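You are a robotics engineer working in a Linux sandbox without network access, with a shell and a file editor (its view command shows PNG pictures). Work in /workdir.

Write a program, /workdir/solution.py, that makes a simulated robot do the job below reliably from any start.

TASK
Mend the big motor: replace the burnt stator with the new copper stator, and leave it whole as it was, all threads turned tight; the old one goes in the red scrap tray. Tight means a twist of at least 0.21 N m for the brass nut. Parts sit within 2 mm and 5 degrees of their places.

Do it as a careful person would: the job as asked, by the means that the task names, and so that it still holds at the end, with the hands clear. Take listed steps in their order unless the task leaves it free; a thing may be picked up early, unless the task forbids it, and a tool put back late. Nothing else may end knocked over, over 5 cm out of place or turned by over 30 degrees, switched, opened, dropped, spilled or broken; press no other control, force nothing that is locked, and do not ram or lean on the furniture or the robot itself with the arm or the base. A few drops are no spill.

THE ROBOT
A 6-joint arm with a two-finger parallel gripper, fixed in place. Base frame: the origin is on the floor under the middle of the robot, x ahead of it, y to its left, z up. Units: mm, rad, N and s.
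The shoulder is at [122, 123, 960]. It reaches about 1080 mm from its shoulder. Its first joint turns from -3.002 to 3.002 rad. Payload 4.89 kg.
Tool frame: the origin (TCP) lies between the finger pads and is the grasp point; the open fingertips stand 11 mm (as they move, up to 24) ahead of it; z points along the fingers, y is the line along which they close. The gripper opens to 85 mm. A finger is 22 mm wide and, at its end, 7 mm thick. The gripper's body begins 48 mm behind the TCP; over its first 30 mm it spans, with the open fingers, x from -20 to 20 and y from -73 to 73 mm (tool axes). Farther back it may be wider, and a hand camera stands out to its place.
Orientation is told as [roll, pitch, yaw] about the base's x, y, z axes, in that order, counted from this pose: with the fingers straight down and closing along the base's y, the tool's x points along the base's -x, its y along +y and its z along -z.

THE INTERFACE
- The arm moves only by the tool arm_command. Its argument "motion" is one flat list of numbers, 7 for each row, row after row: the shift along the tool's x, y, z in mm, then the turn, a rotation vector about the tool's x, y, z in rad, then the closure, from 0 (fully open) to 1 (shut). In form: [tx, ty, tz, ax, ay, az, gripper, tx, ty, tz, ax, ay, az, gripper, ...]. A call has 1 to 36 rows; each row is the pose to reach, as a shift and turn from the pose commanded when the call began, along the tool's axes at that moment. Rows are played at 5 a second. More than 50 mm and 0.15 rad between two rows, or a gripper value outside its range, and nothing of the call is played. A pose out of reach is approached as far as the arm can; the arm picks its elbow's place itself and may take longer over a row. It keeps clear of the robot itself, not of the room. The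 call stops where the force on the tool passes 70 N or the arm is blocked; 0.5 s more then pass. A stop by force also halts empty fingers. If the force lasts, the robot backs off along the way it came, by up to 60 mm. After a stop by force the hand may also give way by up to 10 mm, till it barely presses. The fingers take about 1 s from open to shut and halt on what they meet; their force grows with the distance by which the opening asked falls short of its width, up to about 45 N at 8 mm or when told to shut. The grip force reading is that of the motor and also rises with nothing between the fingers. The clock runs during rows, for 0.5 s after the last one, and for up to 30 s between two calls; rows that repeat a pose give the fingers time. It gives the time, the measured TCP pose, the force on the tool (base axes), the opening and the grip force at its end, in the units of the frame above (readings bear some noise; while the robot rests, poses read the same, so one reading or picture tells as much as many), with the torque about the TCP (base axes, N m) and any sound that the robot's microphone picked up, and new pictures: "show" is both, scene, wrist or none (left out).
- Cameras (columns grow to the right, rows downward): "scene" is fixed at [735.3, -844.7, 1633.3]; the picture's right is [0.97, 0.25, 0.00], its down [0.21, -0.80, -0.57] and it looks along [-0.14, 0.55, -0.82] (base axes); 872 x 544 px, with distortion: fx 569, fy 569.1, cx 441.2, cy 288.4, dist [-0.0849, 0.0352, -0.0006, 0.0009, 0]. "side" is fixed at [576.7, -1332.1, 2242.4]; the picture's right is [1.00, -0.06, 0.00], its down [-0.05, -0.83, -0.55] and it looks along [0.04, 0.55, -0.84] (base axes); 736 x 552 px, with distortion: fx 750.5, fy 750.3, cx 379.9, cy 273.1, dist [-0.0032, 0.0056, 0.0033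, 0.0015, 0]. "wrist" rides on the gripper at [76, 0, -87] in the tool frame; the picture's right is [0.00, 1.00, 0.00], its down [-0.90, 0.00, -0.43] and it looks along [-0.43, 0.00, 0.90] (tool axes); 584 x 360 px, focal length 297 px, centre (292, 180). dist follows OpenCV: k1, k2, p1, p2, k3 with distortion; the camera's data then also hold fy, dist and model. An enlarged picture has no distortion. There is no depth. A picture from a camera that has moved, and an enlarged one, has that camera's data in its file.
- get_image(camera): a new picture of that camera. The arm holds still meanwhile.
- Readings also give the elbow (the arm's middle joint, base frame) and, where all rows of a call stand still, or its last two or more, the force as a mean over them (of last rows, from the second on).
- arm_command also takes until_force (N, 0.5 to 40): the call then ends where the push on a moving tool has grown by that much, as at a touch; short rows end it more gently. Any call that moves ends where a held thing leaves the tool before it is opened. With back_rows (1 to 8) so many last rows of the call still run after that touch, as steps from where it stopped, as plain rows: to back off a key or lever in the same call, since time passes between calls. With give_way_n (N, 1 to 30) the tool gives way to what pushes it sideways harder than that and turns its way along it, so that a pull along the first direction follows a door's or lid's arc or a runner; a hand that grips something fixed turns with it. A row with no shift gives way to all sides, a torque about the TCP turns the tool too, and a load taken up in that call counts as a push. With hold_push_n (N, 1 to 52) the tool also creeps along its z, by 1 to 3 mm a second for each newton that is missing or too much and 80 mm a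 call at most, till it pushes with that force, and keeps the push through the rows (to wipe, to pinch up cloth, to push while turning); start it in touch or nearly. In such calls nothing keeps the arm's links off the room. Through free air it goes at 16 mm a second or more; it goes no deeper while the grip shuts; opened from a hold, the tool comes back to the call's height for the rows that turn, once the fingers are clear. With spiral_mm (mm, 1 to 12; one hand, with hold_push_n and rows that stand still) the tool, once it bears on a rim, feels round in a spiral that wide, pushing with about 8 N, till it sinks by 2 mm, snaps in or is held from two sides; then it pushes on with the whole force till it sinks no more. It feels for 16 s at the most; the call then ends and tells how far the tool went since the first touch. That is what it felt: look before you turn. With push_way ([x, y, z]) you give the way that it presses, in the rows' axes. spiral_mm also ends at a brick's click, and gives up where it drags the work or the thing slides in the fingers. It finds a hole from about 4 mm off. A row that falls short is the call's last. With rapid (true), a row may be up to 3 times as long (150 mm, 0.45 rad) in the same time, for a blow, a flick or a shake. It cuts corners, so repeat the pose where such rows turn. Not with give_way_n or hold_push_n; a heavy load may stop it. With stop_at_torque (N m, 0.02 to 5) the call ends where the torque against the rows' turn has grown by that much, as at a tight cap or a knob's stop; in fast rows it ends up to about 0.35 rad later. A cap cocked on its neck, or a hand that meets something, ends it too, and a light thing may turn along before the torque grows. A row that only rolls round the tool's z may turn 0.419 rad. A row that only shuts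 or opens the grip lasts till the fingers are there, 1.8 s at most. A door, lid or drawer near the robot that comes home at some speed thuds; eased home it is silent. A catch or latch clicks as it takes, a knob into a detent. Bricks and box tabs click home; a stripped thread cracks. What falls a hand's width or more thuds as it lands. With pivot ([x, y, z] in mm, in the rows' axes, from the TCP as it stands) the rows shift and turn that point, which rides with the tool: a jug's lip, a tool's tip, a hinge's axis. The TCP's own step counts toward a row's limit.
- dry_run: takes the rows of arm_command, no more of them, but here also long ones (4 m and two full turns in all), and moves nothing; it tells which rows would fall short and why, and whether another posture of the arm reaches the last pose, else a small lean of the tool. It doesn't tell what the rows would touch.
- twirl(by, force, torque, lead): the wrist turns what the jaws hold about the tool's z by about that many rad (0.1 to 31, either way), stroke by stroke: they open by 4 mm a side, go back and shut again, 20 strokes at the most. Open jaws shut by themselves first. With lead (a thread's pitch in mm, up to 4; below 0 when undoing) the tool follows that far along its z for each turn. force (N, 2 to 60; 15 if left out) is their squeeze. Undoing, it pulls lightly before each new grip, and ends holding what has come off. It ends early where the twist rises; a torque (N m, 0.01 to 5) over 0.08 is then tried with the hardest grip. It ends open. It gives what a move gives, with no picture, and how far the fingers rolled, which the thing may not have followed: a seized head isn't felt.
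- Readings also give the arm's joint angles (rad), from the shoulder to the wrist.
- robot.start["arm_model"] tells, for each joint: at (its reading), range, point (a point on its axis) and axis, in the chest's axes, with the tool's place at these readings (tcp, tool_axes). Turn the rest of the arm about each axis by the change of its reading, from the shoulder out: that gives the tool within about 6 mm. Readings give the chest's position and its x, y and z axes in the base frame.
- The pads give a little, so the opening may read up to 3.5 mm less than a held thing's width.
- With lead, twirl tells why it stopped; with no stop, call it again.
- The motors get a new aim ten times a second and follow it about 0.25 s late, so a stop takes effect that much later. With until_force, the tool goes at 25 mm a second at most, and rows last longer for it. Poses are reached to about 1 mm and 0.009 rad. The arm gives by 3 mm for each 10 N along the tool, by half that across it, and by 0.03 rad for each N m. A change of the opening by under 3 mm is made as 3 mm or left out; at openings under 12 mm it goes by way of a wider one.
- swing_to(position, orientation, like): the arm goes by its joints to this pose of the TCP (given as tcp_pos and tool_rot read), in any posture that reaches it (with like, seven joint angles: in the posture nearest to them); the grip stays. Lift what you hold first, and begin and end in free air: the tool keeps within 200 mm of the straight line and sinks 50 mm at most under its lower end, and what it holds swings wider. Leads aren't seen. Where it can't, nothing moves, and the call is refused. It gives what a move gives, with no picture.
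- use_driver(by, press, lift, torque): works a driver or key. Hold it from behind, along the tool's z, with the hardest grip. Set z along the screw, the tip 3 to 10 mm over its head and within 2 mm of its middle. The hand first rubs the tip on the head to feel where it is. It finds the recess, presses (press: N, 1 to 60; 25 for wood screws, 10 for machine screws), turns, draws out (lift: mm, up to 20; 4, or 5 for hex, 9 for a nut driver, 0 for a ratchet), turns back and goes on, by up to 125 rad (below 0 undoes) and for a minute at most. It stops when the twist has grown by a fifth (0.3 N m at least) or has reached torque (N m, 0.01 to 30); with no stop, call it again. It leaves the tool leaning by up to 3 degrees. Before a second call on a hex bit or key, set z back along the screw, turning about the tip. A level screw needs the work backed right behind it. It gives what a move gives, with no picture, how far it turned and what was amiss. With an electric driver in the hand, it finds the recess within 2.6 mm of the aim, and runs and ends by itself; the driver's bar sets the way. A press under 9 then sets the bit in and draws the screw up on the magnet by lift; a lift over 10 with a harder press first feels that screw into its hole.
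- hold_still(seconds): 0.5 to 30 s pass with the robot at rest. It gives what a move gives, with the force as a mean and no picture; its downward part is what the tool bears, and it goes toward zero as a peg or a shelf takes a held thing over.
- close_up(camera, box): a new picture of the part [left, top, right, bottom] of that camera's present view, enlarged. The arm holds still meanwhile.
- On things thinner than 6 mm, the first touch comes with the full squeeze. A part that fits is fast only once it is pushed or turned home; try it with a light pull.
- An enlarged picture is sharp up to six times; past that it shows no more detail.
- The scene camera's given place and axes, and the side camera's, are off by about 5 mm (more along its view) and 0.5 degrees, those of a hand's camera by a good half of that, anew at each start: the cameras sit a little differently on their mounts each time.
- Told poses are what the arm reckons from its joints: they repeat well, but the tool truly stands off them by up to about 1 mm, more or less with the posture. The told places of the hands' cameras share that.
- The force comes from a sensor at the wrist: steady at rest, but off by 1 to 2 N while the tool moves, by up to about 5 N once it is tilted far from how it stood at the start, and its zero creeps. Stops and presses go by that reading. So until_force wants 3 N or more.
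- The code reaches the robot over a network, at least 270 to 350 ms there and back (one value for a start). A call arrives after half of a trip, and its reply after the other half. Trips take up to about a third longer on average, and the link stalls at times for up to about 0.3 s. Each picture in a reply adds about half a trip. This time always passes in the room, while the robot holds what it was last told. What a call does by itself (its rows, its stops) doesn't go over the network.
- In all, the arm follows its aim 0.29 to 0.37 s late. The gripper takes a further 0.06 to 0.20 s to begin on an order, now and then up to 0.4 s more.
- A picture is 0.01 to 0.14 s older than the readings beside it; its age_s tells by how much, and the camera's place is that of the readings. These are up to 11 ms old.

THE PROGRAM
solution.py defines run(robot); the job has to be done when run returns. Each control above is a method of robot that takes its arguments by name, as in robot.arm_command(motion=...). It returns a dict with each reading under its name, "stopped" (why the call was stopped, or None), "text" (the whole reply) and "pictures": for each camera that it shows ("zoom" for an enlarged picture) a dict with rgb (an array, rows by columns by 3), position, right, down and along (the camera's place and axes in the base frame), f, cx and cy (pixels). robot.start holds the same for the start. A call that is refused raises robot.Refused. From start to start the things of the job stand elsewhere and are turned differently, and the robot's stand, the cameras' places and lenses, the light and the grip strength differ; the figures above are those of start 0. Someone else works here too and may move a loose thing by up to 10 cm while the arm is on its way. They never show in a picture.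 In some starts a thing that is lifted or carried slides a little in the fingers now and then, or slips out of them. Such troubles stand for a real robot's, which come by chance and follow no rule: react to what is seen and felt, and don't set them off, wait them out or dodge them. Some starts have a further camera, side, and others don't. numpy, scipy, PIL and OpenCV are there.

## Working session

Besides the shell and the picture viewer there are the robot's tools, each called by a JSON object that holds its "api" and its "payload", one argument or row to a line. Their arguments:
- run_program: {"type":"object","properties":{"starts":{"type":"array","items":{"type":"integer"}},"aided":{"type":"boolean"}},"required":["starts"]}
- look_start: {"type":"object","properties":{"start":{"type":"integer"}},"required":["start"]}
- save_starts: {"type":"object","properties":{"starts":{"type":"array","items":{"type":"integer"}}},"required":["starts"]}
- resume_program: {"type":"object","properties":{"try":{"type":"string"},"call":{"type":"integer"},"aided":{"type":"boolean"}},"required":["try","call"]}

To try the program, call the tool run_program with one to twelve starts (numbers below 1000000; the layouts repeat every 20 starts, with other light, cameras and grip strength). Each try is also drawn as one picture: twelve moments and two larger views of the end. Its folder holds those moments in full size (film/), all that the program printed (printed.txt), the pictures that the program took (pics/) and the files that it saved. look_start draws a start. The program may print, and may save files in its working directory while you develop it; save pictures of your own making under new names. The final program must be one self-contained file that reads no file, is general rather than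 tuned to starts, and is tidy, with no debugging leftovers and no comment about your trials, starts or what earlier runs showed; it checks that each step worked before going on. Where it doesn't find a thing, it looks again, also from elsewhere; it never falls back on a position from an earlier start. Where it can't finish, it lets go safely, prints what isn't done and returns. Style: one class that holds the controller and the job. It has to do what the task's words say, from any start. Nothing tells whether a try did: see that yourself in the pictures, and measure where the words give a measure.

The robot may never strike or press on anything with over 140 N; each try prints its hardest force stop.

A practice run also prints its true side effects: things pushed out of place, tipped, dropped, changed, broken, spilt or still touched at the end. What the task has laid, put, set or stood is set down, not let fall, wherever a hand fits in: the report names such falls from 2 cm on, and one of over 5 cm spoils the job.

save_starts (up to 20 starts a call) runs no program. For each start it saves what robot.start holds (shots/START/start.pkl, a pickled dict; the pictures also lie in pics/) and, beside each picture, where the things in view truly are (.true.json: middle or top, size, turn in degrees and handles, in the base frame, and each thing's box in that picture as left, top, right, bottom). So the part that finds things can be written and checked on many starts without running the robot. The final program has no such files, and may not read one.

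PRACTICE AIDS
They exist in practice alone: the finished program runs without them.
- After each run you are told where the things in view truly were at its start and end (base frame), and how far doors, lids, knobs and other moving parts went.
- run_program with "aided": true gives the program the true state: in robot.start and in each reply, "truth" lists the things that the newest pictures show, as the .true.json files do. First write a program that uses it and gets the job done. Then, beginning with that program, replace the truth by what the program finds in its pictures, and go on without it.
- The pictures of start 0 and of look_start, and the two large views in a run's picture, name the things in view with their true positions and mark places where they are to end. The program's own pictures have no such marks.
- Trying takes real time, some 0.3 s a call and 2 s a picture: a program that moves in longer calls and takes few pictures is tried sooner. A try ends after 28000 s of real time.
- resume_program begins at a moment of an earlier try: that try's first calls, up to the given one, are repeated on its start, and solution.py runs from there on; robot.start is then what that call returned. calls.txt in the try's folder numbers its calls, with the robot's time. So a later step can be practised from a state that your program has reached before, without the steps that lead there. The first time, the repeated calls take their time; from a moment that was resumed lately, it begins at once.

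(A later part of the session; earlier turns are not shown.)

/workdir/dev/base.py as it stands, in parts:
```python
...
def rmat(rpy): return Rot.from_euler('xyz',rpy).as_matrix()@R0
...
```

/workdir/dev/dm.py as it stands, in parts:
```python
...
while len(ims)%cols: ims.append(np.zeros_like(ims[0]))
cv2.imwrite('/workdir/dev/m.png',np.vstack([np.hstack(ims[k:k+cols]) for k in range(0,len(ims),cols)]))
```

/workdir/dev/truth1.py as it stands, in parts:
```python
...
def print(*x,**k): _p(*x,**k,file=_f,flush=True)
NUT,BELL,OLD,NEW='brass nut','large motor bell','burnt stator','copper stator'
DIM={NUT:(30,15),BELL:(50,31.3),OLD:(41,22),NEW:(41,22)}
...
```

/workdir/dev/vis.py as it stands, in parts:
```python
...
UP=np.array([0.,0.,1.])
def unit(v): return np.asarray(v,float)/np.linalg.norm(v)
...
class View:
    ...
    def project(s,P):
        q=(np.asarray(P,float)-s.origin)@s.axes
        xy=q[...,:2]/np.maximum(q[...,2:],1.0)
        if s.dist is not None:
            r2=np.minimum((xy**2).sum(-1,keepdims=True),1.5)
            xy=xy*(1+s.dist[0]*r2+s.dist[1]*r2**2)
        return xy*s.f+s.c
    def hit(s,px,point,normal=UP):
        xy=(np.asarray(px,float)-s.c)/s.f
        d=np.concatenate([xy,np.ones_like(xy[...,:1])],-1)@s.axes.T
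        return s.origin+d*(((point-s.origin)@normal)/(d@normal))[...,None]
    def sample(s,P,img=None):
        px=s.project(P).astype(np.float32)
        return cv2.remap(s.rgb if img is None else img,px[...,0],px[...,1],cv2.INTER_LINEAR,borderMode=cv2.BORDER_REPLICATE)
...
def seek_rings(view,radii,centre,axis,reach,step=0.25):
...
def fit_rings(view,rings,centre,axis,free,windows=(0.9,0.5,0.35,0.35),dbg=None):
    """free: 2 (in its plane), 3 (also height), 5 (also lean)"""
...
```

```bash
cd /workdir; cat > dev/t2.py <<'E'
import sys,glob,pickle; sys.path.insert(0,'/workdir/dev')
from vis import *
from base import rmat
np.set_printoptions(precision=2,suppress=True,linewidth=150)
for d in sorted(glob.glob('/workdir/runs/01[235]_*'))[:9]:
    A=[];b=[];rv=[];Rs=[]
    for f in sorted(glob.glob(d+'/d_*.pkl')):
        D=pickle.load(open(f,'rb')); p=D['zoom'] or D['full']; l=D['last']; R=rmat(l['tool_rot'])
        A.append(np.c_[R,np.eye(3)[:,:2]]); b.append(p['position']-l['tcp_pos'])
        C=np.array([p['right'],p['down'],p['along']]).T
        rv.append(Rotation.from_matrix(R.T@C@np.array([[0,1,0],[-.903,0,-.43],[-.43,0,.903]])).as_rotvec()*1000)
    A=np.vstack(A);b=np.concatenate(b); x=np.linalg.lstsq(A,b,rcond=None)[0]
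    rv=np.array(rv)
    print(d[-7:],x,'res',np.abs(A@x-b).max().round(2),(A@x-b).std().round(2),'rot',rv.mean(0),rv.std(0),rv[2:7,0],rv[2:7,1],D['full']['f'])
E
python3 dev/t2.py
```

```text
_start1 [ 76.3   -0.13 -86.47   0.52  -0.69] res 0.67 0.22 rot [ 0.73  0.64 -0.86] [1.11 0.92 0.75] [ 0.02 -0.38  1.27 -1.39 -1.61] [-0.65  1.16 -1.55 -1.38  0.03] 297.3
_start0 [ 76.27  -0.01 -86.35  -1.25  -0.29] res 0.91 0.2 rot [0.17 0.47 0.17] [0.94 0.78 0.66] [-0.38 -1.6   0.03 -0.9  -1.46] [-2.07  0.89 -1.31 -1.01 -0.68] 297.3
_start2 [ 76.33  -0.1  -86.38   0.85   0.86] res 0.75 0.22 rot [-0.24  0.82  2.13] [0.89 0.92 0.61] [-0.87 -2.32  2.3  -0.4  -1.48] [-0.06  0.05 -0.29 -2.43 -1.07] 297.3
_start3 [ 76.38  -0.03 -86.48   1.06   0.02] res 0.81 0.23 rot [-0.11 -0.17  0.86] [1.13 1.01 0.8 ] [-1.53  0.14  0.21  0.91 -0.57] [-2.04 -0.36 -0.29 -0.42 -0.99] 297.3
_start4 [ 76.29   0.03 -86.27  -1.26   0.63] res 0.72 0.18 rot [ 0.27  0.28 -1.53] [1.09 0.9  0.64] [ 0.46 -0.53  0.74 -1.47 -0.31] [-1.5  -0.74 -1.24 -1.11 -0.02] 297.3
_start5 [ 76.27  -0.03 -86.48   0.82  -0.1 ] res 0.92 0.22 rot [-0.48  1.04 -0.13] [1.27 1.04 0.94] [-1.54 -1.7   1.62  0.67 -2.08] [-0.57 -0.66 -0.36 -1.87 -1.55] 297.3
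_start8 [ 76.35   0.03 -86.47   0.67   1.06] res 0.68 0.22 rot [ 0.39  0.24 -1.45] [1.12 1.11 0.81] [-1.2  -1.02  0.4   0.05 -0.77] [-0.69  1.39  0.35 -1.15 -1.67] 297.3
start10 [ 76.43  -0.14 -86.45  -0.66   1.05] res 0.7 0.21 rot [ 0.1   0.32 -0.03] [1.   0.94 0.94] [-1.41 -0.44  0.32  0.21 -2.04] [-1.79 -0.63 -0.63 -1.63  0.38] 297.3
start11 [ 76.31  -0.1  -86.39   1.08  -0.5 ] res 0.65 0.22 rot [-0.01 -0.03  1.02] [1.16 1.02 0.81] [-0.14 -1.18  0.55 -1.29  0.24] [-1.89  0.57 -0.61 -0.77 -1.4 ] 297.3
```

```bash
cd /workdir; cat > dev/t1.py <<'E'
import sys,glob,pickle; sys.path.insert(0,'/workdir/dev')
from vis import *
from base import rmat
np.set_printoptions(precision=2,suppress=True,linewidth=150)
mounts={}
C0=np.array([[0,1,0],[-.9029,0,-.4299],[-.4299,0,.9029]]).T
for d in sorted(glob.glob('/workdir/runs/01[235]_*')):
    obs=[];A=[];b=[]
    for f in sorted(glob.glob(d+'/d_*_cal.pkl')):
        D=pickle.load(open(f,'rb')); v=View(D['zoom']); m=np.r_[D['truth']['brass nut']['centre'][:2],825.5]
        c,sc=seek_rings(v,(4.35,14.1),m,UP,10)
        c,ax,q=fit_rings(v,[(4.35,0,-1,1)],c,UP,3)
        l=D['last']; R=rmat(l['tool_rot']); p=D['zoom']
        A.append(np.c_[R[:2,:2],np.eye(2)]); b.append((p['position']-l['tcp_pos'])[:2])
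        C=R@C0; p2=dict(p,position=l['tcp_pos']+R@[76.3,0,-86.4],right=C[:,0],down=C[:,1],along=C[:,2])
        obs.append((p,v.project(c),sc,q,p2))
    w=np.r_[np.linalg.lstsq(np.vstack(A),np.concatenate(b),rcond=None)[0][2:],0]
    out=[]
    for mode in (0,1):
        def res(x):
            r=[(View(dict(o[0],position=o[0]['position']-w) if mode==0 else o[4],x[:6]*[1,1,1,.01,.01,.01]).hit(o[1],np.array([0,0,825.5]))[:2]-x[6:])/0.15 for o in obs]
            return np.r_[np.concatenate(r),x[:3]/3,x[3:6]/0.5]
        f=least_squares(res,np.r_[np.zeros(6),m[:2]]); out.append(f)
    f=out[0]
    print(d[-7:],'q %.2f'%min(o[3] for o in obs),'w',w[:2],'xy',f.x[6:]-m[:2],out[1].x[6:]-m[:2],'rms %.2f %.2f'%tuple((g.fun[:12]*0.15).std() for g in out))
    mounts[d]=(f.x[:6]*[1,1,1,.01,.01,.01],f.x[6:],w)
pickle.dump(mounts,open('/workdir/dev/mounts.pkl','wb'))
E
python3 dev/t1.py
cat > dev/t3.py <<'E'
import sys,glob,pickle; sys.path.insert(0,'/workdir/dev')
from vis import *
np.set_printoptions(precision=2,suppress=True,linewidth=150)
M=pickle.load(open('/workdir/dev/mounts.pkl','rb'))
rows=[]
for d in ['/workdir/runs/013_start3','/workdir/runs/015_start15']:
  mo,xy,w=M[d]; ims=[]
  for idx,n,z,rr in [(2,'brass nut',825.5,(4.35,14.1)),(43,'brass nut',755,(4.35,14.1)),(35,'large motor bell',771,(4.3,8)),(27,'copper stator',762,(6.3,9.7)),(25,'burnt stator',766,(6.3,9.7))]:
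    D=pickle.load(open(glob.glob(d+f'/d_{idx:02d}*')[0],'rb')); v=View(dict(D['zoom'],position=D['zoom']['position']-w),mo)
    c,sc=seek_rings(v,rr,np.r_[D['truth'][n]['centre'][:2],z],UP,10)
    c,ax,q=fit_rings(v,[(r,0,-1,1) for r in rr],c,UP,2)
    ang=np.linspace(0,2*np.pi,300)+5*np.pi/4; r=np.arange(0,27,0.05)
    P=c+np.stack([np.cos(ang)[None]*r[:,None],np.sin(ang)[None]*r[:,None],0*ang[None]*r[:,None]],-1)
    im=(255*(v.sample(P)/255)**0.7).astype(np.uint8)[:,:,::-1].copy()
    for k in range(27): cv2.line(im,(0,k*20),(8,k*20),(0,255,255),1); cv2.putText(im,str(k),(10,k*20+4),0,0.35,(0,255,255),1)
    ims.append(im)
  rows.append(np.hstack(ims))
cv2.imwrite('/workdir/dev/m.png',np.vstack(rows))
E
python3 dev/t3.py
```

```text
_start1 q 0.98 w [ 0.55 -0.46] xy [-0.53 -0.92] [-0.48 -0.61] rms 0.08 0.11
_start0 q 0.96 w [-1.22 -0.27] xy [-0.32 -0.28] [-0.18 -0.21] rms 0.08 0.22
_start2 q 0.98 w [0.67 0.76] xy [ 0.82 -0.96] [ 1.02 -0.93] rms 0.17 0.05
_start3 q 0.99 w [ 1.19 -0.03] xy [ 0.08 -0.59] [ 0.16 -0.65] rms 0.09 0.05
_start4 q 0.97 w [-1.23  0.62] xy [0.39 1.12] [0.44 1.34] rms 0.09 0.05
_start5 q 0.98 w [ 0.92 -0.27] xy [-0.43  0.14] [-0.23  0.21] rms 0.09 0.07
_start8 q 0.97 w [0.61 1.08] xy [0.55 1.28] [0.44 1.39] rms 0.11 0.04
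start10 q 0.98 w [-0.52  1.15] xy [ 0.1  -0.23] [ 0.13 -0.06] rms 0.10 0.04
start11 q 0.98 w [ 0.99 -0.59] xy [0.58 0.18] [0.49 0.2 ] rms 0.08 0.04
start12 q 0.97 w [-0.53 -1.07] xy [-0.72 -0.12] [-0.64 -0.28] rms 0.06 0.04
start14 q 0.94 w [-1.28 -0.55] xy [-0.21 -0.49] [-0.14 -0.6 ] rms 0.08 0.07
start15 q 0.97 w [-0.35  1.38] xy [ 0.07 -0.52] [ 0.21 -0.41] rms 0.06 0.05
start16 q 0.93 w [ 0.48 -0.79] xy [ 0.21 -0.34] [ 0.19 -0.34] rms 0.14 0.08
start17 q 0.92 w [-1.18  0.05] xy [-0.32 -0.03] [-0.58 -0.17] rms 0.14 0.06
start18 q 0.98 w [-0.71 -0.66] xy [0.55 0.2 ] [0.46 0.13] rms 0.10 0.08
_start9 q 0.96 w [-1.12  0.88] xy [-0.6  -0.88] [-0.31 -0.79] rms 0.07 0.05
```

View /workdir/dev/m.png

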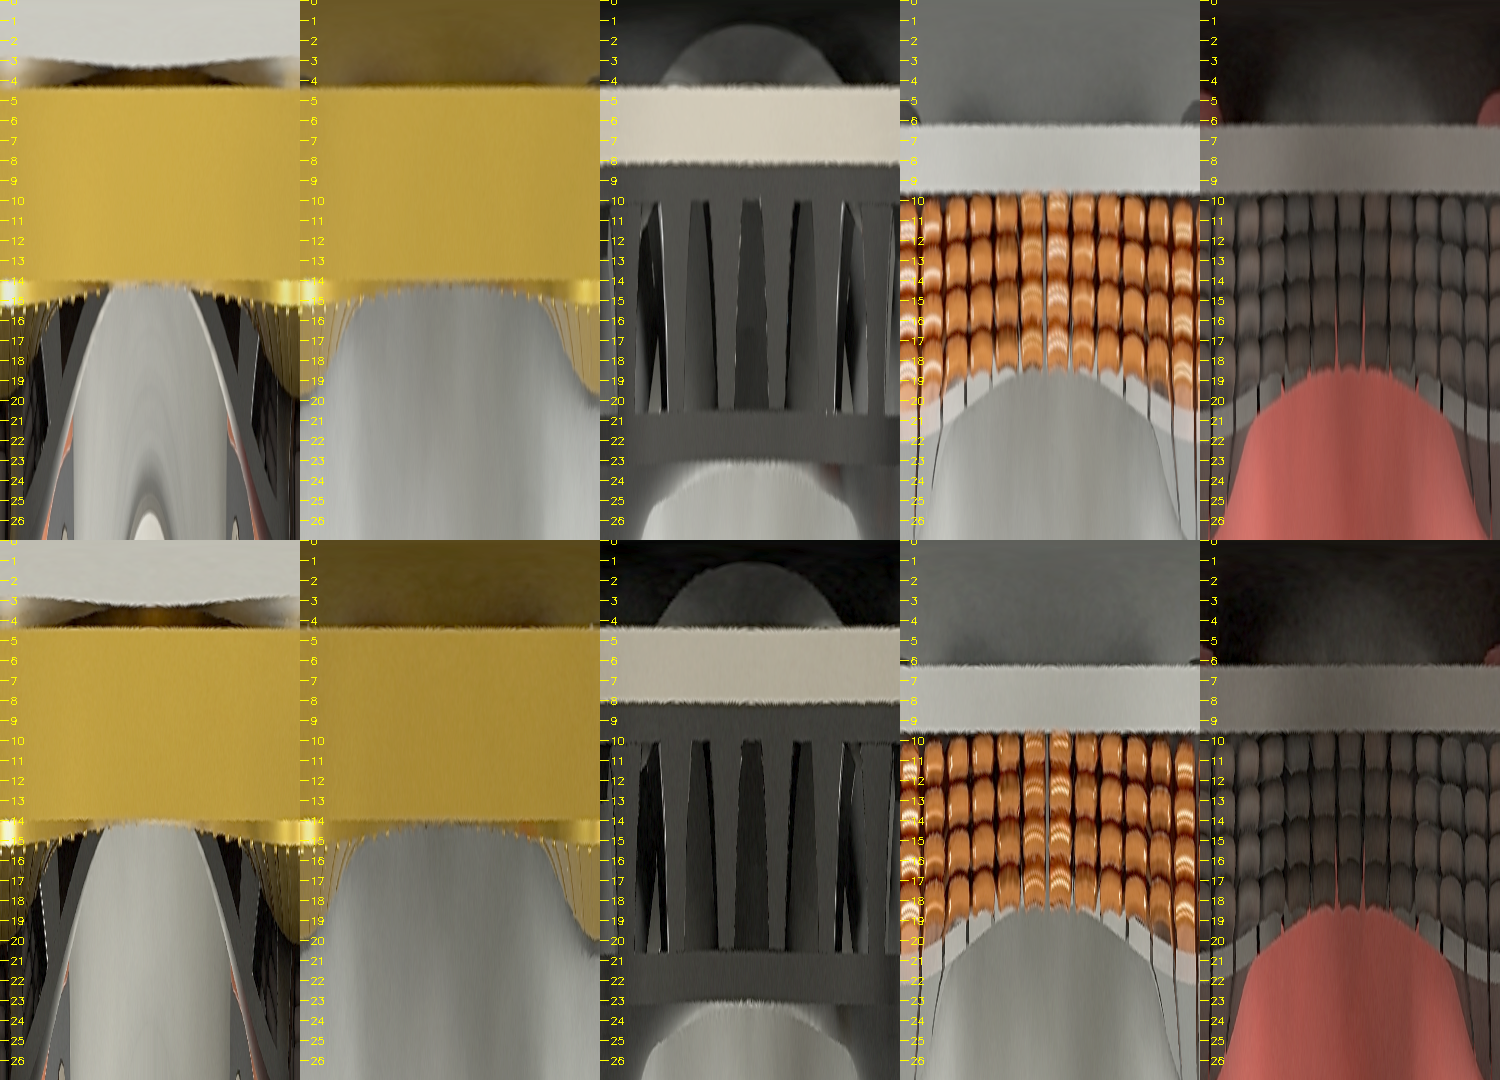

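```bash
cd /workdir; sed -i 's/    f=out\[0\]/    f=out[1]/' dev/t1.py; python3 dev/t1.py >/dev/null; cat > dev/t4.py <<'E'
import sys,glob,pickle,time; sys.path.insert(0,'/workdir/dev')
from vis import *
from base import rmat
np.set_printoptions(precision=2,suppress=True,linewidth=170)
M=pickle.load(open('/workdir/dev/mounts.pkl','rb'))
C0=np.array([[0,1,0],[-.9029,0,-.4299],[-.4299,0,.9029]]).T
def view(D,mo):
    l=D['last']; R=rmat(l['tool_rot']); C=R@C0
    return View(dict(D['zoom'],position=l['tcp_pos']+R@[76.3,0,-86.4],right=C[:,0],down=C[:,1],along=C[:,2]),mo)
RN={'brass nut':[(4.3,0,-1,1),(14,0,0.3,1),(14.05,0,-1,-0.92)],'large motor bell':[(4.3,0,-1,1),(8.15,0,-1,1),(23,0,-1,-0.85)],'copper stator':[(6.25,0,-1,1),(9.6,0,-1,1)],'burnt stator':[(6.25,0,-1,1),(9.6,0,-1,1)]}
H={'brass nut':15,'large motor bell':31,'copper stator':22,'burnt stator':22}
if __name__=='__main__':
  for n,ih,ia,held in [('brass nut',43,44,(45,46,47)),('large motor bell',35,36,(37,38,39)),('copper stator',27,28,(29,30,31)),('burnt stator',25,None,(22,23,24))]:
    rad=[];errs=[];qs=[];scs=[]
    for d,(mo,xy,w) in M.items():
        if 'start1' in d and d.endswith('1') and '012' in d or d.endswith('t2') or d.endswith('t10'): continue
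        L=lambda i: pickle.load(open(glob.glob(d+f'/d_{i:02d}*')[0],'rb'))
        D=L(ih); v=view(D,mo); rings=RN[n]; rr=[r[0] for r in rings[:2]]
        z=740+H[n]+(4 if ia is None else 0)
        c,sc=seek_rings(v,rr,np.r_[D['truth'][n]['centre'][:2],z],UP,10); dbg={}
        c,ax,q=fit_rings(v,rings,c,UP,2,dbg=dbg)
        rad.append([np.median(dbg['res'][dbg['ids']==k]) for k in range(len(rings))])
        if ia is None: l=L(21)['last']; c=np.r_[xy,801]
        else: l=L(ia)['last']
        rel=rmat(l['tool_rot']).T@(c-l['tcp_pos'])
        for i in held:
            D=L(i); v=view(D,mo); l=D['last']; R=rmat(l['tool_rot'])
            c,sc=seek_rings(v,rr,l['tcp_pos']+R@rel,UP,6)
            c,ax,q=fit_rings(v,rings,c,UP,3,(0.9,0.6)); c,ax,q=fit_rings(v,rings,c,ax,5,(0.5,0.35,0.35))
            errs.append(np.r_[R.T@(c-l['tcp_pos'])-rel,np.degrees((R.T@ax)[:2])]); qs.append(q); scs.append(sc)
    errs=np.array(errs)
    print(n,'radius err',np.mean(rad,0),np.std(rad,0),'\n  inhand mean',errs.mean(0),'std',errs.std(0),'max',np.abs(errs).max(0),'q',np.min(qs).round(2),np.mean(qs).round(2),'sc',np.min(scs).round(2))
    print('  within-start std',errs.reshape(-1,3,5).std(1).mean(0))
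E
time python3 dev/t4.py
```

```text
brass nut radius err [ 0.03 -0.09 -0.08] [0.04 0.12 0.17] 
  inhand mean [ 0.01 -0.06 -0.09 -0.47  0.15] std [0.83 0.51 1.31 0.26 0.32] max [1.68 1.17 2.28 1.04 0.72] q 0.84 0.91 sc 0.69
  within-start std [0.1  0.   0.13 0.13 0.11]
large motor bell radius err [ 0.02 -0.07 -0.06] [0.05 0.09 0.2 ] 
  inhand mean [-0.5   0.17  0.38 -0.01 -0.07] std [0.91 0.47 1.26 0.25 0.2 ] max [2.04 1.06 2.37 0.62 0.52] q 0.81 0.93 sc 0.86
  within-start std [0.05 0.01 0.06 0.05 0.07]
copper stator radius err [-0.03 -0.04] [0.05 0.08] 
  inhand mean [-0.39 -0.13  0.52  0.05 -0.03] std [0.79 0.67 1.39 0.27 0.19] max [1.75 1.82 3.26 0.57 0.54] q 0.94 0.98 sc 0.74
  within-start std [0.04 0.01 0.05 0.07 0.04]
burnt stator radius err [-0.03 -0.04] [0.05 0.07] 
  inhand mean [-0.37 -0.06  0.51 -0.09 -0.06] std [0.91 0.57 1.31 0.26 0.23] max [1.87 1.25 3.09 0.9  0.63] q 0.93 0.97 sc 0.61
  within-start std [0.05 0.   0.06 0.08 0.06]
real	0m5.202s
user	0m4.691s
sys	0m0.628s
```

```bash
cd /workdir; cat > dev/t1.py <<'E'
import sys,glob,pickle; sys.path.insert(0,'/workdir/dev')
from t4 import *
mounts={}
for d in sorted(glob.glob('/workdir/runs/01[235]_*')):
    obs=[]
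    for f in sorted(glob.glob(d+'/d_*_cal.pkl')):
        D=pickle.load(open(f,'rb')); v=view(D,np.zeros(6)); m=np.r_[D['truth']['brass nut']['centre'][:2],825.5]
        c,sc=seek_rings(v,(4.3,14),m,UP,10)
        c,ax,q=fit_rings(v,RN['brass nut'],c,UP,3,(0.9,0.6,0.4,0.35))
        obs.append((D,v.axes.T@(c-v.origin),q))
    def res(x):
        r=[]
        for D,p,q in obs:
            v=view(D,x[:6]*[1,1,1,.01,.01,.01]); e=v.origin+v.axes@p-np.r_[x[6:],825.5]; u=unit(v.axes@p)
            r.append((e-0.8*u*(e@u))/0.1)
        return np.r_[np.concatenate(r),x[:3]/3,x[3:6]/0.5]
    f=least_squares(res,np.r_[np.zeros(6),m[:2]],loss='soft_l1')
    x=f.x; dep=[]
    for D,p,q in obs:
        v=view(D,x[:6]*[1,1,1,.01,.01,.01]); dep.append((v.origin+v.axes@p-np.r_[x[6:],825.5])@unit(v.axes@p))
    print(d[-7:],'q %.2f'%min(o[2] for o in obs),x[:6],'xy',f.x[6:]-m[:2],'depth',np.array(dep))
    mounts[d]=(f.x[:6]*[1,1,1,.01,.01,.01],f.x[6:],0)
pickle.dump(mounts,open('/workdir/dev/mounts.pkl','wb'))
E
python3 dev/t1.py; python3 dev/t4.py
```

```text
_start1 q 0.82 [ 1.17  1.75  2.99 -0.34 -0.9  -0.27] xy [-0.47 -0.65] depth [ 0.21  0.03  0.23 -0.51 -0.16  0.2 ]
_start0 q 0.83 [ 1.52  0.16 -1.07 -0.49  0.07  0.02] xy [-0.18 -0.1 ] depth [-0.07 -0.    0.12 -0.25  0.1  -0.23]
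_start2 q 0.84 [ 0.07 -0.8   1.86 -0.56 -0.49 -0.18] xy [ 1.03 -0.94] depth [-0.31  0.37 -0.11 -0.16  0.26  0.08]
_start3 q 0.87 [-1.57  1.16  1.59  0.11  0.07  0.06] xy [ 0.17 -0.63] depth [ 0.27 -0.02 -0.27 -0.32 -0.15  0.34]
_start4 q 0.83 [0.14 0.58 1.2  0.25 0.2  0.09] xy [0.43 1.34] depth [-0.13  0.07 -0.08 -0.34  0.16  0.21]
_start5 q 0.86 [ 2.12 -2.64  0.73 -0.83 -0.26 -0.18] xy [-0.22  0.2 ] depth [ 0.36 -0.15 -0.19 -0.25  0.38  0.24]
_start8 q 0.85 [-0.3   0.57 -0.41  0.96  0.21  0.11] xy [0.42 1.38] depth [ 0.26 -0.06 -0.05 -0.25 -0.02 -0.08]
start10 q 0.83 [-1.05 -2.55 -2.65  0.38 -0.31 -0.1 ] xy [ 0.14 -0.06] depth [ 0.11 -0.1  -0.02 -0.49  0.08  0.3 ]
start11 q 0.49 [-1.01 -0.27 -4.32 -0.34  0.13  0.11] xy [0.5  0.18] depth [ 0.5  -8.63  0.32 -0.13  0.33  0.22]
start12 q 0.84 [-0.72 -0.09  1.75  0.45  0.09  0.05] xy [-0.63 -0.24] depth [ 0.31  0.18  0.06 -0.44  0.03 -0.34]
start14 q 0.83 [ 2.51 -4.15  2.74 -0.29  0.24  0.07] xy [-0.14 -0.59] depth [ 0.01  0.19 -0.12 -0.31  0.19  0.17]
start15 q 0.83 [-0.48 -1.89  3.78 -0.2   0.4   0.17] xy [ 0.2  -0.41] depth [ 0.47  0.05 -0.29 -0.36  0.06  0.14]
start16 q 0.82 [ 0.08 -1.01 -3.57 -0.   -0.1  -0.05] xy [ 0.17 -0.35] depth [ 0.51  0.13 -0.06 -0.52 -0.01  0.11]
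start17 q 0.47 [ 1.14 -0.17 -2.62 -1.21 -0.21 -0.13] xy [-0.67 -0.28] depth [-7.6   0.51  1.    0.41  0.91 -9.1 ]
start18 q 0.86 [-3.16  4.13 -0.47  0.14  0.08  0.11] xy [0.46 0.14] depth [ 0.29 -0.32  0.19 -0.24  0.03 -0.04]
_start9 q 0.85 [-0.29 -1.21  3.21 -0.6   0.33  0.15] xy [-0.33 -0.8 ] depth [ 0.33  0.03 -0.34 -0.26  0.18  0.21]
brass nut radius err [ 0.04 -0.05 -0.09] [0.01 0.03 0.04] 
  inhand mean [ 0.22 -0.08 -0.32 -0.41  0.11] std [0.28 0.51 0.35 0.35 0.36] max [0.78 1.2  1.18 1.14 0.81] q 0.81 0.91 sc 0.75
  within-start std [0.1  0.01 0.14 0.19 0.09]
large motor bell radius err [ 0.03 -0.06 -0.04] [0.03 0.02 0.04] 
  inhand mean [-0.3   0.15  0.16  0.04 -0.08] std [0.23 0.5  0.43 0.29 0.19] max [0.73 1.08 1.04 0.68 0.51] q 0.83 0.93 sc 0.86
  within-start std [0.04 0.   0.05 0.05 0.07]
copper stator radius err [-0.02 -0.04] [0.02 0.02] 
  inhand mean [-0.24 -0.15  0.32  0.12 -0.06] std [0.34 0.67 0.28 0.32 0.17] max [1.01 1.8  0.98 1.04 0.52] q 0.95 0.98 sc 0.85
  within-start std [0.04 0.   0.04 0.06 0.03]
burnt stator radius err [-0.02 -0.04] [0.03 0.04] 
  inhand mean [-0.18 -0.09  0.31  0.   -0.09] std [0.31 0.58 0.28 0.24 0.23] max [0.98 1.27 1.   0.51 0.64] q 0.92 0.97 sc 0.73
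  within-start std [0.05 0.   0.06 0.09 0.05]
```

```bash
cd /workdir; cat > dev/t5.py <<'E'
import sys,glob,pickle; sys.path.insert(0,'/workdir/dev')
from t4 import *
def fview(D,mo):
    l=D['last']; R=rmat(l['tool_rot']); C=R@C0
    return View(dict(D['full'],position=l['tcp_pos']+R@[76.3,0,-86.4],right=C[:,0],down=C[:,1],along=C[:,2]),mo)
U=np.array([1,-1,0])/2**.5; V=np.array([1,1,0])/2**.5
ims=[]
for d,(mo,xy,w) in M.items():
    D=pickle.load(open(d+'/d_01_over1.pkl','rb')); v=fview(D,mo)
    u=np.arange(-280,340,2.); t=np.arange(200,-300,-2.)
    P=np.r_[xy,740]+u[None,:,None]*U+t[:,None,None]*V
    im=v.sample(P)[:,:,::-1].copy(); cv2.putText(im,d[-7:],(2,12),0,0.45,(0,255,255),1); ims.append(im)
cv2.imwrite('/workdir/dev/m.png',np.vstack([np.hstack(ims[k:k+4]) for k in range(0,16,4)]))
E
python3 dev/t5.py
```

```text
(no output)
```

View /workdir/dev/m.png

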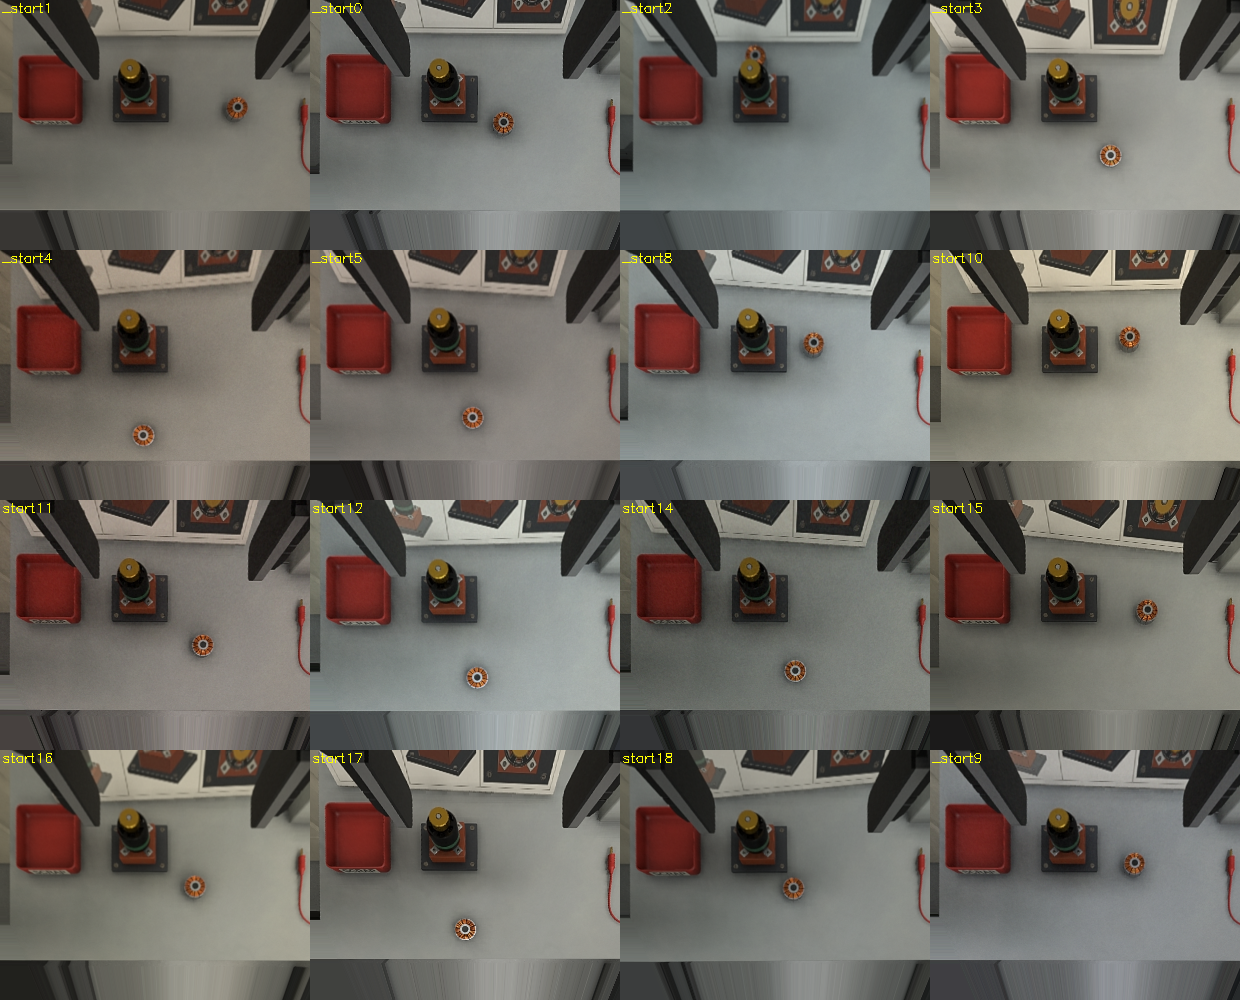

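```bash
cd /workdir; ls; ls dev; cat dev/base.py; cat dev/truth1.py
```

```text
dev
pics
runs
shots
solution.py
start0
anom.py
base.py
dm.py
m.png
m0.png
m1.png
m2.png
m3.png
m4.png
mont.py
mounts.pkl
t1.py
t2.py
t3.py
t4.py
t5.py
truth1.py
vis.py
import numpy as np, cv2, pickle
from scipy.spatial.transform import Rotation as Rot
R0=np.diag([-1.,1.,-1.])
def rmat(rpy): return Rot.from_euler('xyz',rpy).as_matrix()@R0
def down(yaw): return rmat([0,0,yaw])
class Arm:
    def __init__(s,robot):
        s.r=robot; s.last=robot.start
        s.p=np.array(robot.start['tcp_pos'],float); s.R=rmat(robot.start['tool_rot']); s.g=0.0
        s.truth={}
        s.note(robot.start)
    def note(s,rep):
        if "tcp_pos" in rep: s.last=rep
        for t in rep.get('truth',[]) or []:
            if 'centre' in t: s.truth[t['name']]=t
        return rep
    def sync(s):
        s.p=np.array(s.last['tcp_pos'],float); s.R=rmat(s.last['tool_rot'])
    def say(s,tag):
        l=s.last
        print(tag,'t',l['clock'],'p',l['tcp_pos'],'r',l['tool_rot'],'F',l['contact_force'],'T',l['wrist_torque'],'w',l['gripper_width'],'gf',l['grasp_force'],'stop',l['stopped'])
    def go(s,p=None,R=None,g=None,step=40,astep=0.14,hold=0,**kw):
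        p=s.p if p is None else np.array(p,float); R=s.R if R is None else R
        g=s.g if g is None else g
        d=s.R.T@(p-s.p); rv=Rot.from_matrix(s.R.T@R).as_rotvec()
        n=int(max(1,np.ceil(np.linalg.norm(d)/step),np.ceil(np.linalg.norm(rv)/astep)))
        if n+hold>36:
            f=30/n
            s.go(s.p+(p-s.p)*f,s.R@Rot.from_rotvec(rv*f).as_matrix(),g,step,astep,**kw)
            if s.last['stopped']: return s.last
            return s.go(p,R,g,step,astep,hold,**kw)
        rows=[]
        for k in list(range(1,n+1))+[n]*hold: rows+=list(d*k/n)+list(rv*k/n)+[g]
        rep=s.note(s.r.arm_command(motion=[float(x) for x in rows],**kw))
        s.g=g
        if rep['stopped']: s.sync()
        else: s.p=p; s.R=R
        return rep
def save(name,pic):
    cv2.imwrite(name+'.png',pic['rgb'][:,:,::-1]); pickle.dump(pic,open(name+'.pkl','wb'))
def proj(pic,P):
    d=np.array(P,float)-pic['position']; z=d@pic['along']
    return np.array([pic['cx']+pic['f']*(d@pic['right'])/z,pic['cy']+pic['f']*(d@pic['down'])/z])
def tip(w): return 11+np.sqrt(57.5**2-(w/2-5.5)**2)-44
def G(w): return float(np.clip(1-w/85,0,1))
def tr(a,*names):
    for n in names:
        t=a.truth.get(n)
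        if t: print('   ',n,t['centre'],'yaw',t['yaw'],'tilt',t['tilt'],t['foot_top_z'])
def short(r):
    print(' | '.join(l for l in r['text'].split('\n') if not l.startswith(('joint a','elbow','chest'))))
def zoom(a,name,P,half=60):
    pic=a.note(a.r.get_image(camera='wrist'))['pictures']['wrist']
    u,v=proj(pic,P); hw=half*584/360
    b=[max(0,u-hw),max(0,v-half),min(584,u+hw),min(360,v+half)]
    z=a.r.close_up(camera='wrist',box=[int(x) for x in b])['pictures']['zoom']; save(name,z); return z
import numpy as np, cv2, pickle
from scipy.spatial.transform import Rotation as Rot
R0=np.diag([-1.,1.,-1.])
def rmat(rpy): return Rot.from_euler('xyz',rpy).as_matrix()@R0
def down(yaw): return rmat([0,0,yaw])
class Arm:
    def __init__(s,robot):
        s.r=robot; s.last=robot.start
        s.p=np.array(robot.start['tcp_pos'],float); s.R=rmat(robot.start['tool_rot']); s.g=0.0
        s.truth={}
        s.note(robot.start)
    def note(s,rep):
        if "tcp_pos" in rep: s.last=rep
        for t in rep.get('truth',[]) or []:
            if 'centre' in t: s.truth[t['name']]=t
        return rep
    def sync(s):
        s.p=np.array(s.last['tcp_pos'],float); s.R=rmat(s.last['tool_rot'])
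    def say(s,tag):
        l=s.last
        print(tag,'t',l['clock'],'p',l['tcp_pos'],'r',l['tool_rot'],'F',l['contact_force'],'T',l['wrist_torque'],'w',l['gripper_width'],'gf',l['grasp_force'],'stop',l['stopped'])
    def go(s,p=None,R=None,g=None,step=40,astep=0.14,hold=0,**kw):
        p=s.p if p is None else np.array(p,float); R=s.R if R is None else R
        g=s.g if g is None else g
        d=s.R.T@(p-s.p); rv=Rot.from_matrix(s.R.T@R).as_rotvec()
        n=int(max(1,np.ceil(np.linalg.norm(d)/step),np.ceil(np.linalg.norm(rv)/astep)))
        if n+hold>36:
            f=30/n
            s.go(s.p+(p-s.p)*f,s.R@Rot.from_rotvec(rv*f).as_matrix(),g,step,astep,**kw)
            if s.last['stopped']: return s.last
            return s.go(p,R,g,step,astep,hold,**kw)
        rows=[]
        for k in list(range(1,n+1))+[n]*hold: rows+=list(d*k/n)+list(rv*k/n)+[g]
        rep=s.note(s.r.arm_command(motion=[float(x) for x in rows],**kw))
        s.g=g
        if rep['stopped']: s.sync()
        else: s.p=p; s.R=R
        return rep
def save(name,pic):
    cv2.imwrite(name+'.png',pic['rgb'][:,:,::-1]); pickle.dump(pic,open(name+'.pkl','wb'))
def proj(pic,P):
    d=np.array(P,float)-pic['position']; z=d@pic['along']
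    return np.array([pic['cx']+pic['f']*(d@pic['right'])/z,pic['cy']+pic['f']*(d@pic['down'])/z])
def tip(w): return 11+np.sqrt(57.5**2-(w/2-5.5)**2)-44
def G(w): return float(np.clip(1-w/85,0,1))
def tr(a,*names):
    for n in names:
        t=a.truth.get(n)
        if t: print('   ',n,t['centre'],'yaw',t['yaw'],'tilt',t['tilt'],t['foot_top_z'])
def short(r):
    print(' | '.join(l for l in r['text'].split('\n') if not l.startswith(('joint a','elbow','chest'))))
def zoom(a,name,P,half=60):
    pic=a.note(a.r.get_image(camera='wrist'))['pictures']['wrist']
    u,v=proj(pic,P); hw=half*584/360
    b=[max(0,u-hw),max(0,v-half),min(584,u+hw),min(360,v+half)]
    z=a.r.close_up(camera='wrist',box=[int(x) for x in b])['pictures']['zoom']; save(name,z); return z
_f=open('log.txt','w')
_p=print
def print(*x,**k): _p(*x,**k,file=_f,flush=True)
NUT,BELL,OLD,NEW='brass nut','large motor bell','burnt stator','copper stator'
DIM={NUT:(30,15),BELL:(50,31.3),OLD:(41,22),NEW:(41,22)}
class Lost(Exception): pass
def run(robot):
    a=Arm(robot); Y=np.pi/4
    U=np.array([1,-1])/2**.5; V=np.array([1,1])/2**.5
    cnt=[0]; log=[]
    def look(tag,P=None,half=60):
        rep=a.note(robot.get_image(camera='wrist')); pic=rep['pictures']['wrist']; z=None
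        if P is not None:
            u,v=proj(pic,P); hw=half*584/360
            b=[max(0,u-hw),max(0,v-half),min(584,u+hw),min(360,v+half)]
            z=robot.close_up(camera='wrist',box=[int(x) for x in b])['pictures']['zoom']
        pickle.dump(dict(tag=tag,full=pic,zoom=z,truth=dict(a.truth),last={k:v for k,v in a.last.items() if k not in('pictures','truth')}),open(f'd_{cnt[0]:02d}_{tag}.pkl','wb')); cnt[0]+=1
    def pos(n): return np.array(a.truth[n]['centre'])
    def st(tag,n):
        t=a.truth[n]; rel=a.R.T@(pos(n)-np.array(a.last['tcp_pos']))
        print(f"{a.last['clock']:.0f} {tag} {n[:6]} {t['centre']} tilt {t['tilt']} rel {np.round(rel,1)} w {a.last['gripper_width']} gf {a.last['grasp_force']}")
    def go(*x,**k):
        r=a.go(*x,**k)
        if r['stopped'] and 'changed by as much' not in r['stopped']: print('   STOP',r['clock'],r['tcp_pos'],r['stopped'][:150],r['gripper_width'])
        for l in r['text'].split('\n'):
            if 'sound' in l or 'heard' in l: print('   ',l)
        return r
    m=pos(NUT)[:2]
    for mm in ([0,0,50,0,0,0,0],[-900,0,50,0,0,0,0]):
        d=robot.dry_run(motion=mm); print({k:v for k,v in d.items() if k!='truth'})
    go([*(m-60*V),max(1030,a.p[2])],down(Y)); go([*(m-60*V),1030]); look('over0')
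    go([*(m-120*V+70*U),1000]); look('over1')
    for dy in (0,1.0,-1.57,-3.14,-4.2):
        go([*m,865],down(Y+dy)); look('cal',[*m,825.5],45)
    go([*m,900],down(Y-2)); go([*m,900],down(Y)); look('cal',[*m,825.5],40)
    def yaws():
        j=a.last['joint angles'][6]; y=a.last['tool_rot'][2]
        y=Y+(y-Y+4.7)%(2*np.pi)-4.7
        return y+j-2.85,y+j+2.85
    lo,hi=yaws()
    def roll(y0,y1,z1,**k):
        n=int(np.ceil(abs(y1-y0)/0.3)); dz=z1-a.p[2]
        rows=[]
        for i in range(1,n+1): rows+=[0,0,-dz*i/n,0,0,-(y1-y0)*i/n,a.g]
        r=a.note(robot.arm_command(motion=[float(x) for x in rows],**k))
        if r['stopped']: a.sync()
        else: a.p=a.p+[0,0,dz]; a.R=down(y1)
        return r
    z=837; go([*m,865],g=G(42)); roll(Y,lo,865); 
    for k in range(10):
        go([*m,z],down(lo),step=10); go(g=1,hold=4)
        z+=1.25*(hi-lo)/2/np.pi
        r=roll(lo,hi,z)
        if r['stopped']: print(r['stopped'])
        r=go([*m,z+5],step=1,until_force=5)
        if not r['stopped']: break
        go([*m,z],down(hi),g=G(40),hold=3); roll(hi,lo,z)
    print('strokes',k+1); 
    def held(tag,n):
        look(tag,a.p-[0,0,8],70); st(tag,n)
        if np.linalg.norm(pos(n)-a.last['tcp_pos'])>35: raise Lost(n)
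    def carry(n,xy,z):
        go([*a.p[:2],z],step=8); held('lift',n)
        go([*xy,z],down(Y),step=20); held('carried',n)
    def put(n,xy,floor):
        carry(n,xy,880)
        dz=a.last['tcp_pos'][2]-(pos(n)[2]-DIM[n][1]/2)
        go([*xy,floor+dz+10],step=15); held('low',n)
        go([*xy,floor+dz-6],step=2,until_force=4)
        go(g=G(DIM[n][0]+16),hold=3); go([*xy,a.p[2]+45]); look('put',[*xy,floor+DIM[n][1]],55); st('put',n); go([*xy,880])
    def pick(n,depth):
        for t in range(4):
            p=pos(n); go([*p[:2],880],down(Y),g=G(DIM[n][0]+20)); look('far'); st('far',n)
            p=pos(n); top=p[2]+DIM[n][1]/2
            go([*p[:2],max(top+45,a.p[2]-90)]); look('hover',[*p[:2],top],55); st('hover',n)
            if np.linalg.norm(pos(n)-p)>3: go([*a.p[:2],880]); continue
            r=go([*p[:2],top-depth+tip(DIM[n][0])],step=5,until_force=6); look('around'); st('around',n)
            if np.linalg.norm(pos(n)-p)>3: go([*a.p[:2],880]); continue
            go(g=1,hold=4); return
    def fit(n,seat):
        carry(n,m,880)
        rel=pos(n)-a.last['tcp_pos']; dz=-rel[2]+DIM[n][1]/2
        go([*m,830+dz]); held('over',n)
        r=go([*m,seat+dz-5],step=2,until_force=5); held('in',n)
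    try:
        c=pos(NEW)[:2]
        spots=[m+u*U+v*V for u,v in [(-30,-110),(50,-110),(120,-40),(-100,-120),(120,40),(120,-120)]]
        spots=[s for s in spots if np.linalg.norm(s-c)>75]
        put(NUT,spots[0],740)
        pick(BELL,22); put(BELL,spots[1],740)
        pick(OLD,17); put(OLD,pos('red scrap tray')[:2],744)
        pick(NEW,17); fit(NEW,779); go(g=G(57),hold=3); go([*m,865]); look('on',[*m,801],55); st('on',NEW); go([*m,880])
        pick(BELL,22); fit(BELL,779.5); go(g=G(66),hold=3); go([*m,865]); look('on',[*m,811],55); st('on',BELL); go([*m,880])
        pick(NUT,12.5); fit(NUT,818)
        z=a.p[2]-0.5; y=Y
        for k in range(11):
            z1=z-1.25*(y-lo)/2/np.pi
            r=roll(y,lo,z1,stop_at_torque=0.15); a.note(robot.get_image(camera='wrist')); st('screw F%s T%s'%(r['contact_force'],r['wrist_torque'][2]),NUT)
            yy=a.last['tool_rot'][2]; yy=Y+(yy-Y+4.7)%(2*np.pi)-4.7
            z=a.p[2]; go(g=G(40),hold=3)
            if r['stopped']: print(r['stopped'][:80]); break
            roll(lo,hi,z); y=hi; go([*m,z],down(hi)); go(g=1,hold=4)
        roll(yy,0,z); go([*m,837],down(0))
        short(a.note(robot.twirl(by=3,lead=1.25,force=20,torque=0.38))); a.sync()
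        go([*m,865],down(Y)); look('done',[*m,825],55); st('done',NUT)
        go([*m,950],g=0)
    except Lost as e:
        print('LOST',e)
        go([*a.p[:2],930],g=0); look('lost'); st('lost',str(e)); print(a.truth[str(e)])
```

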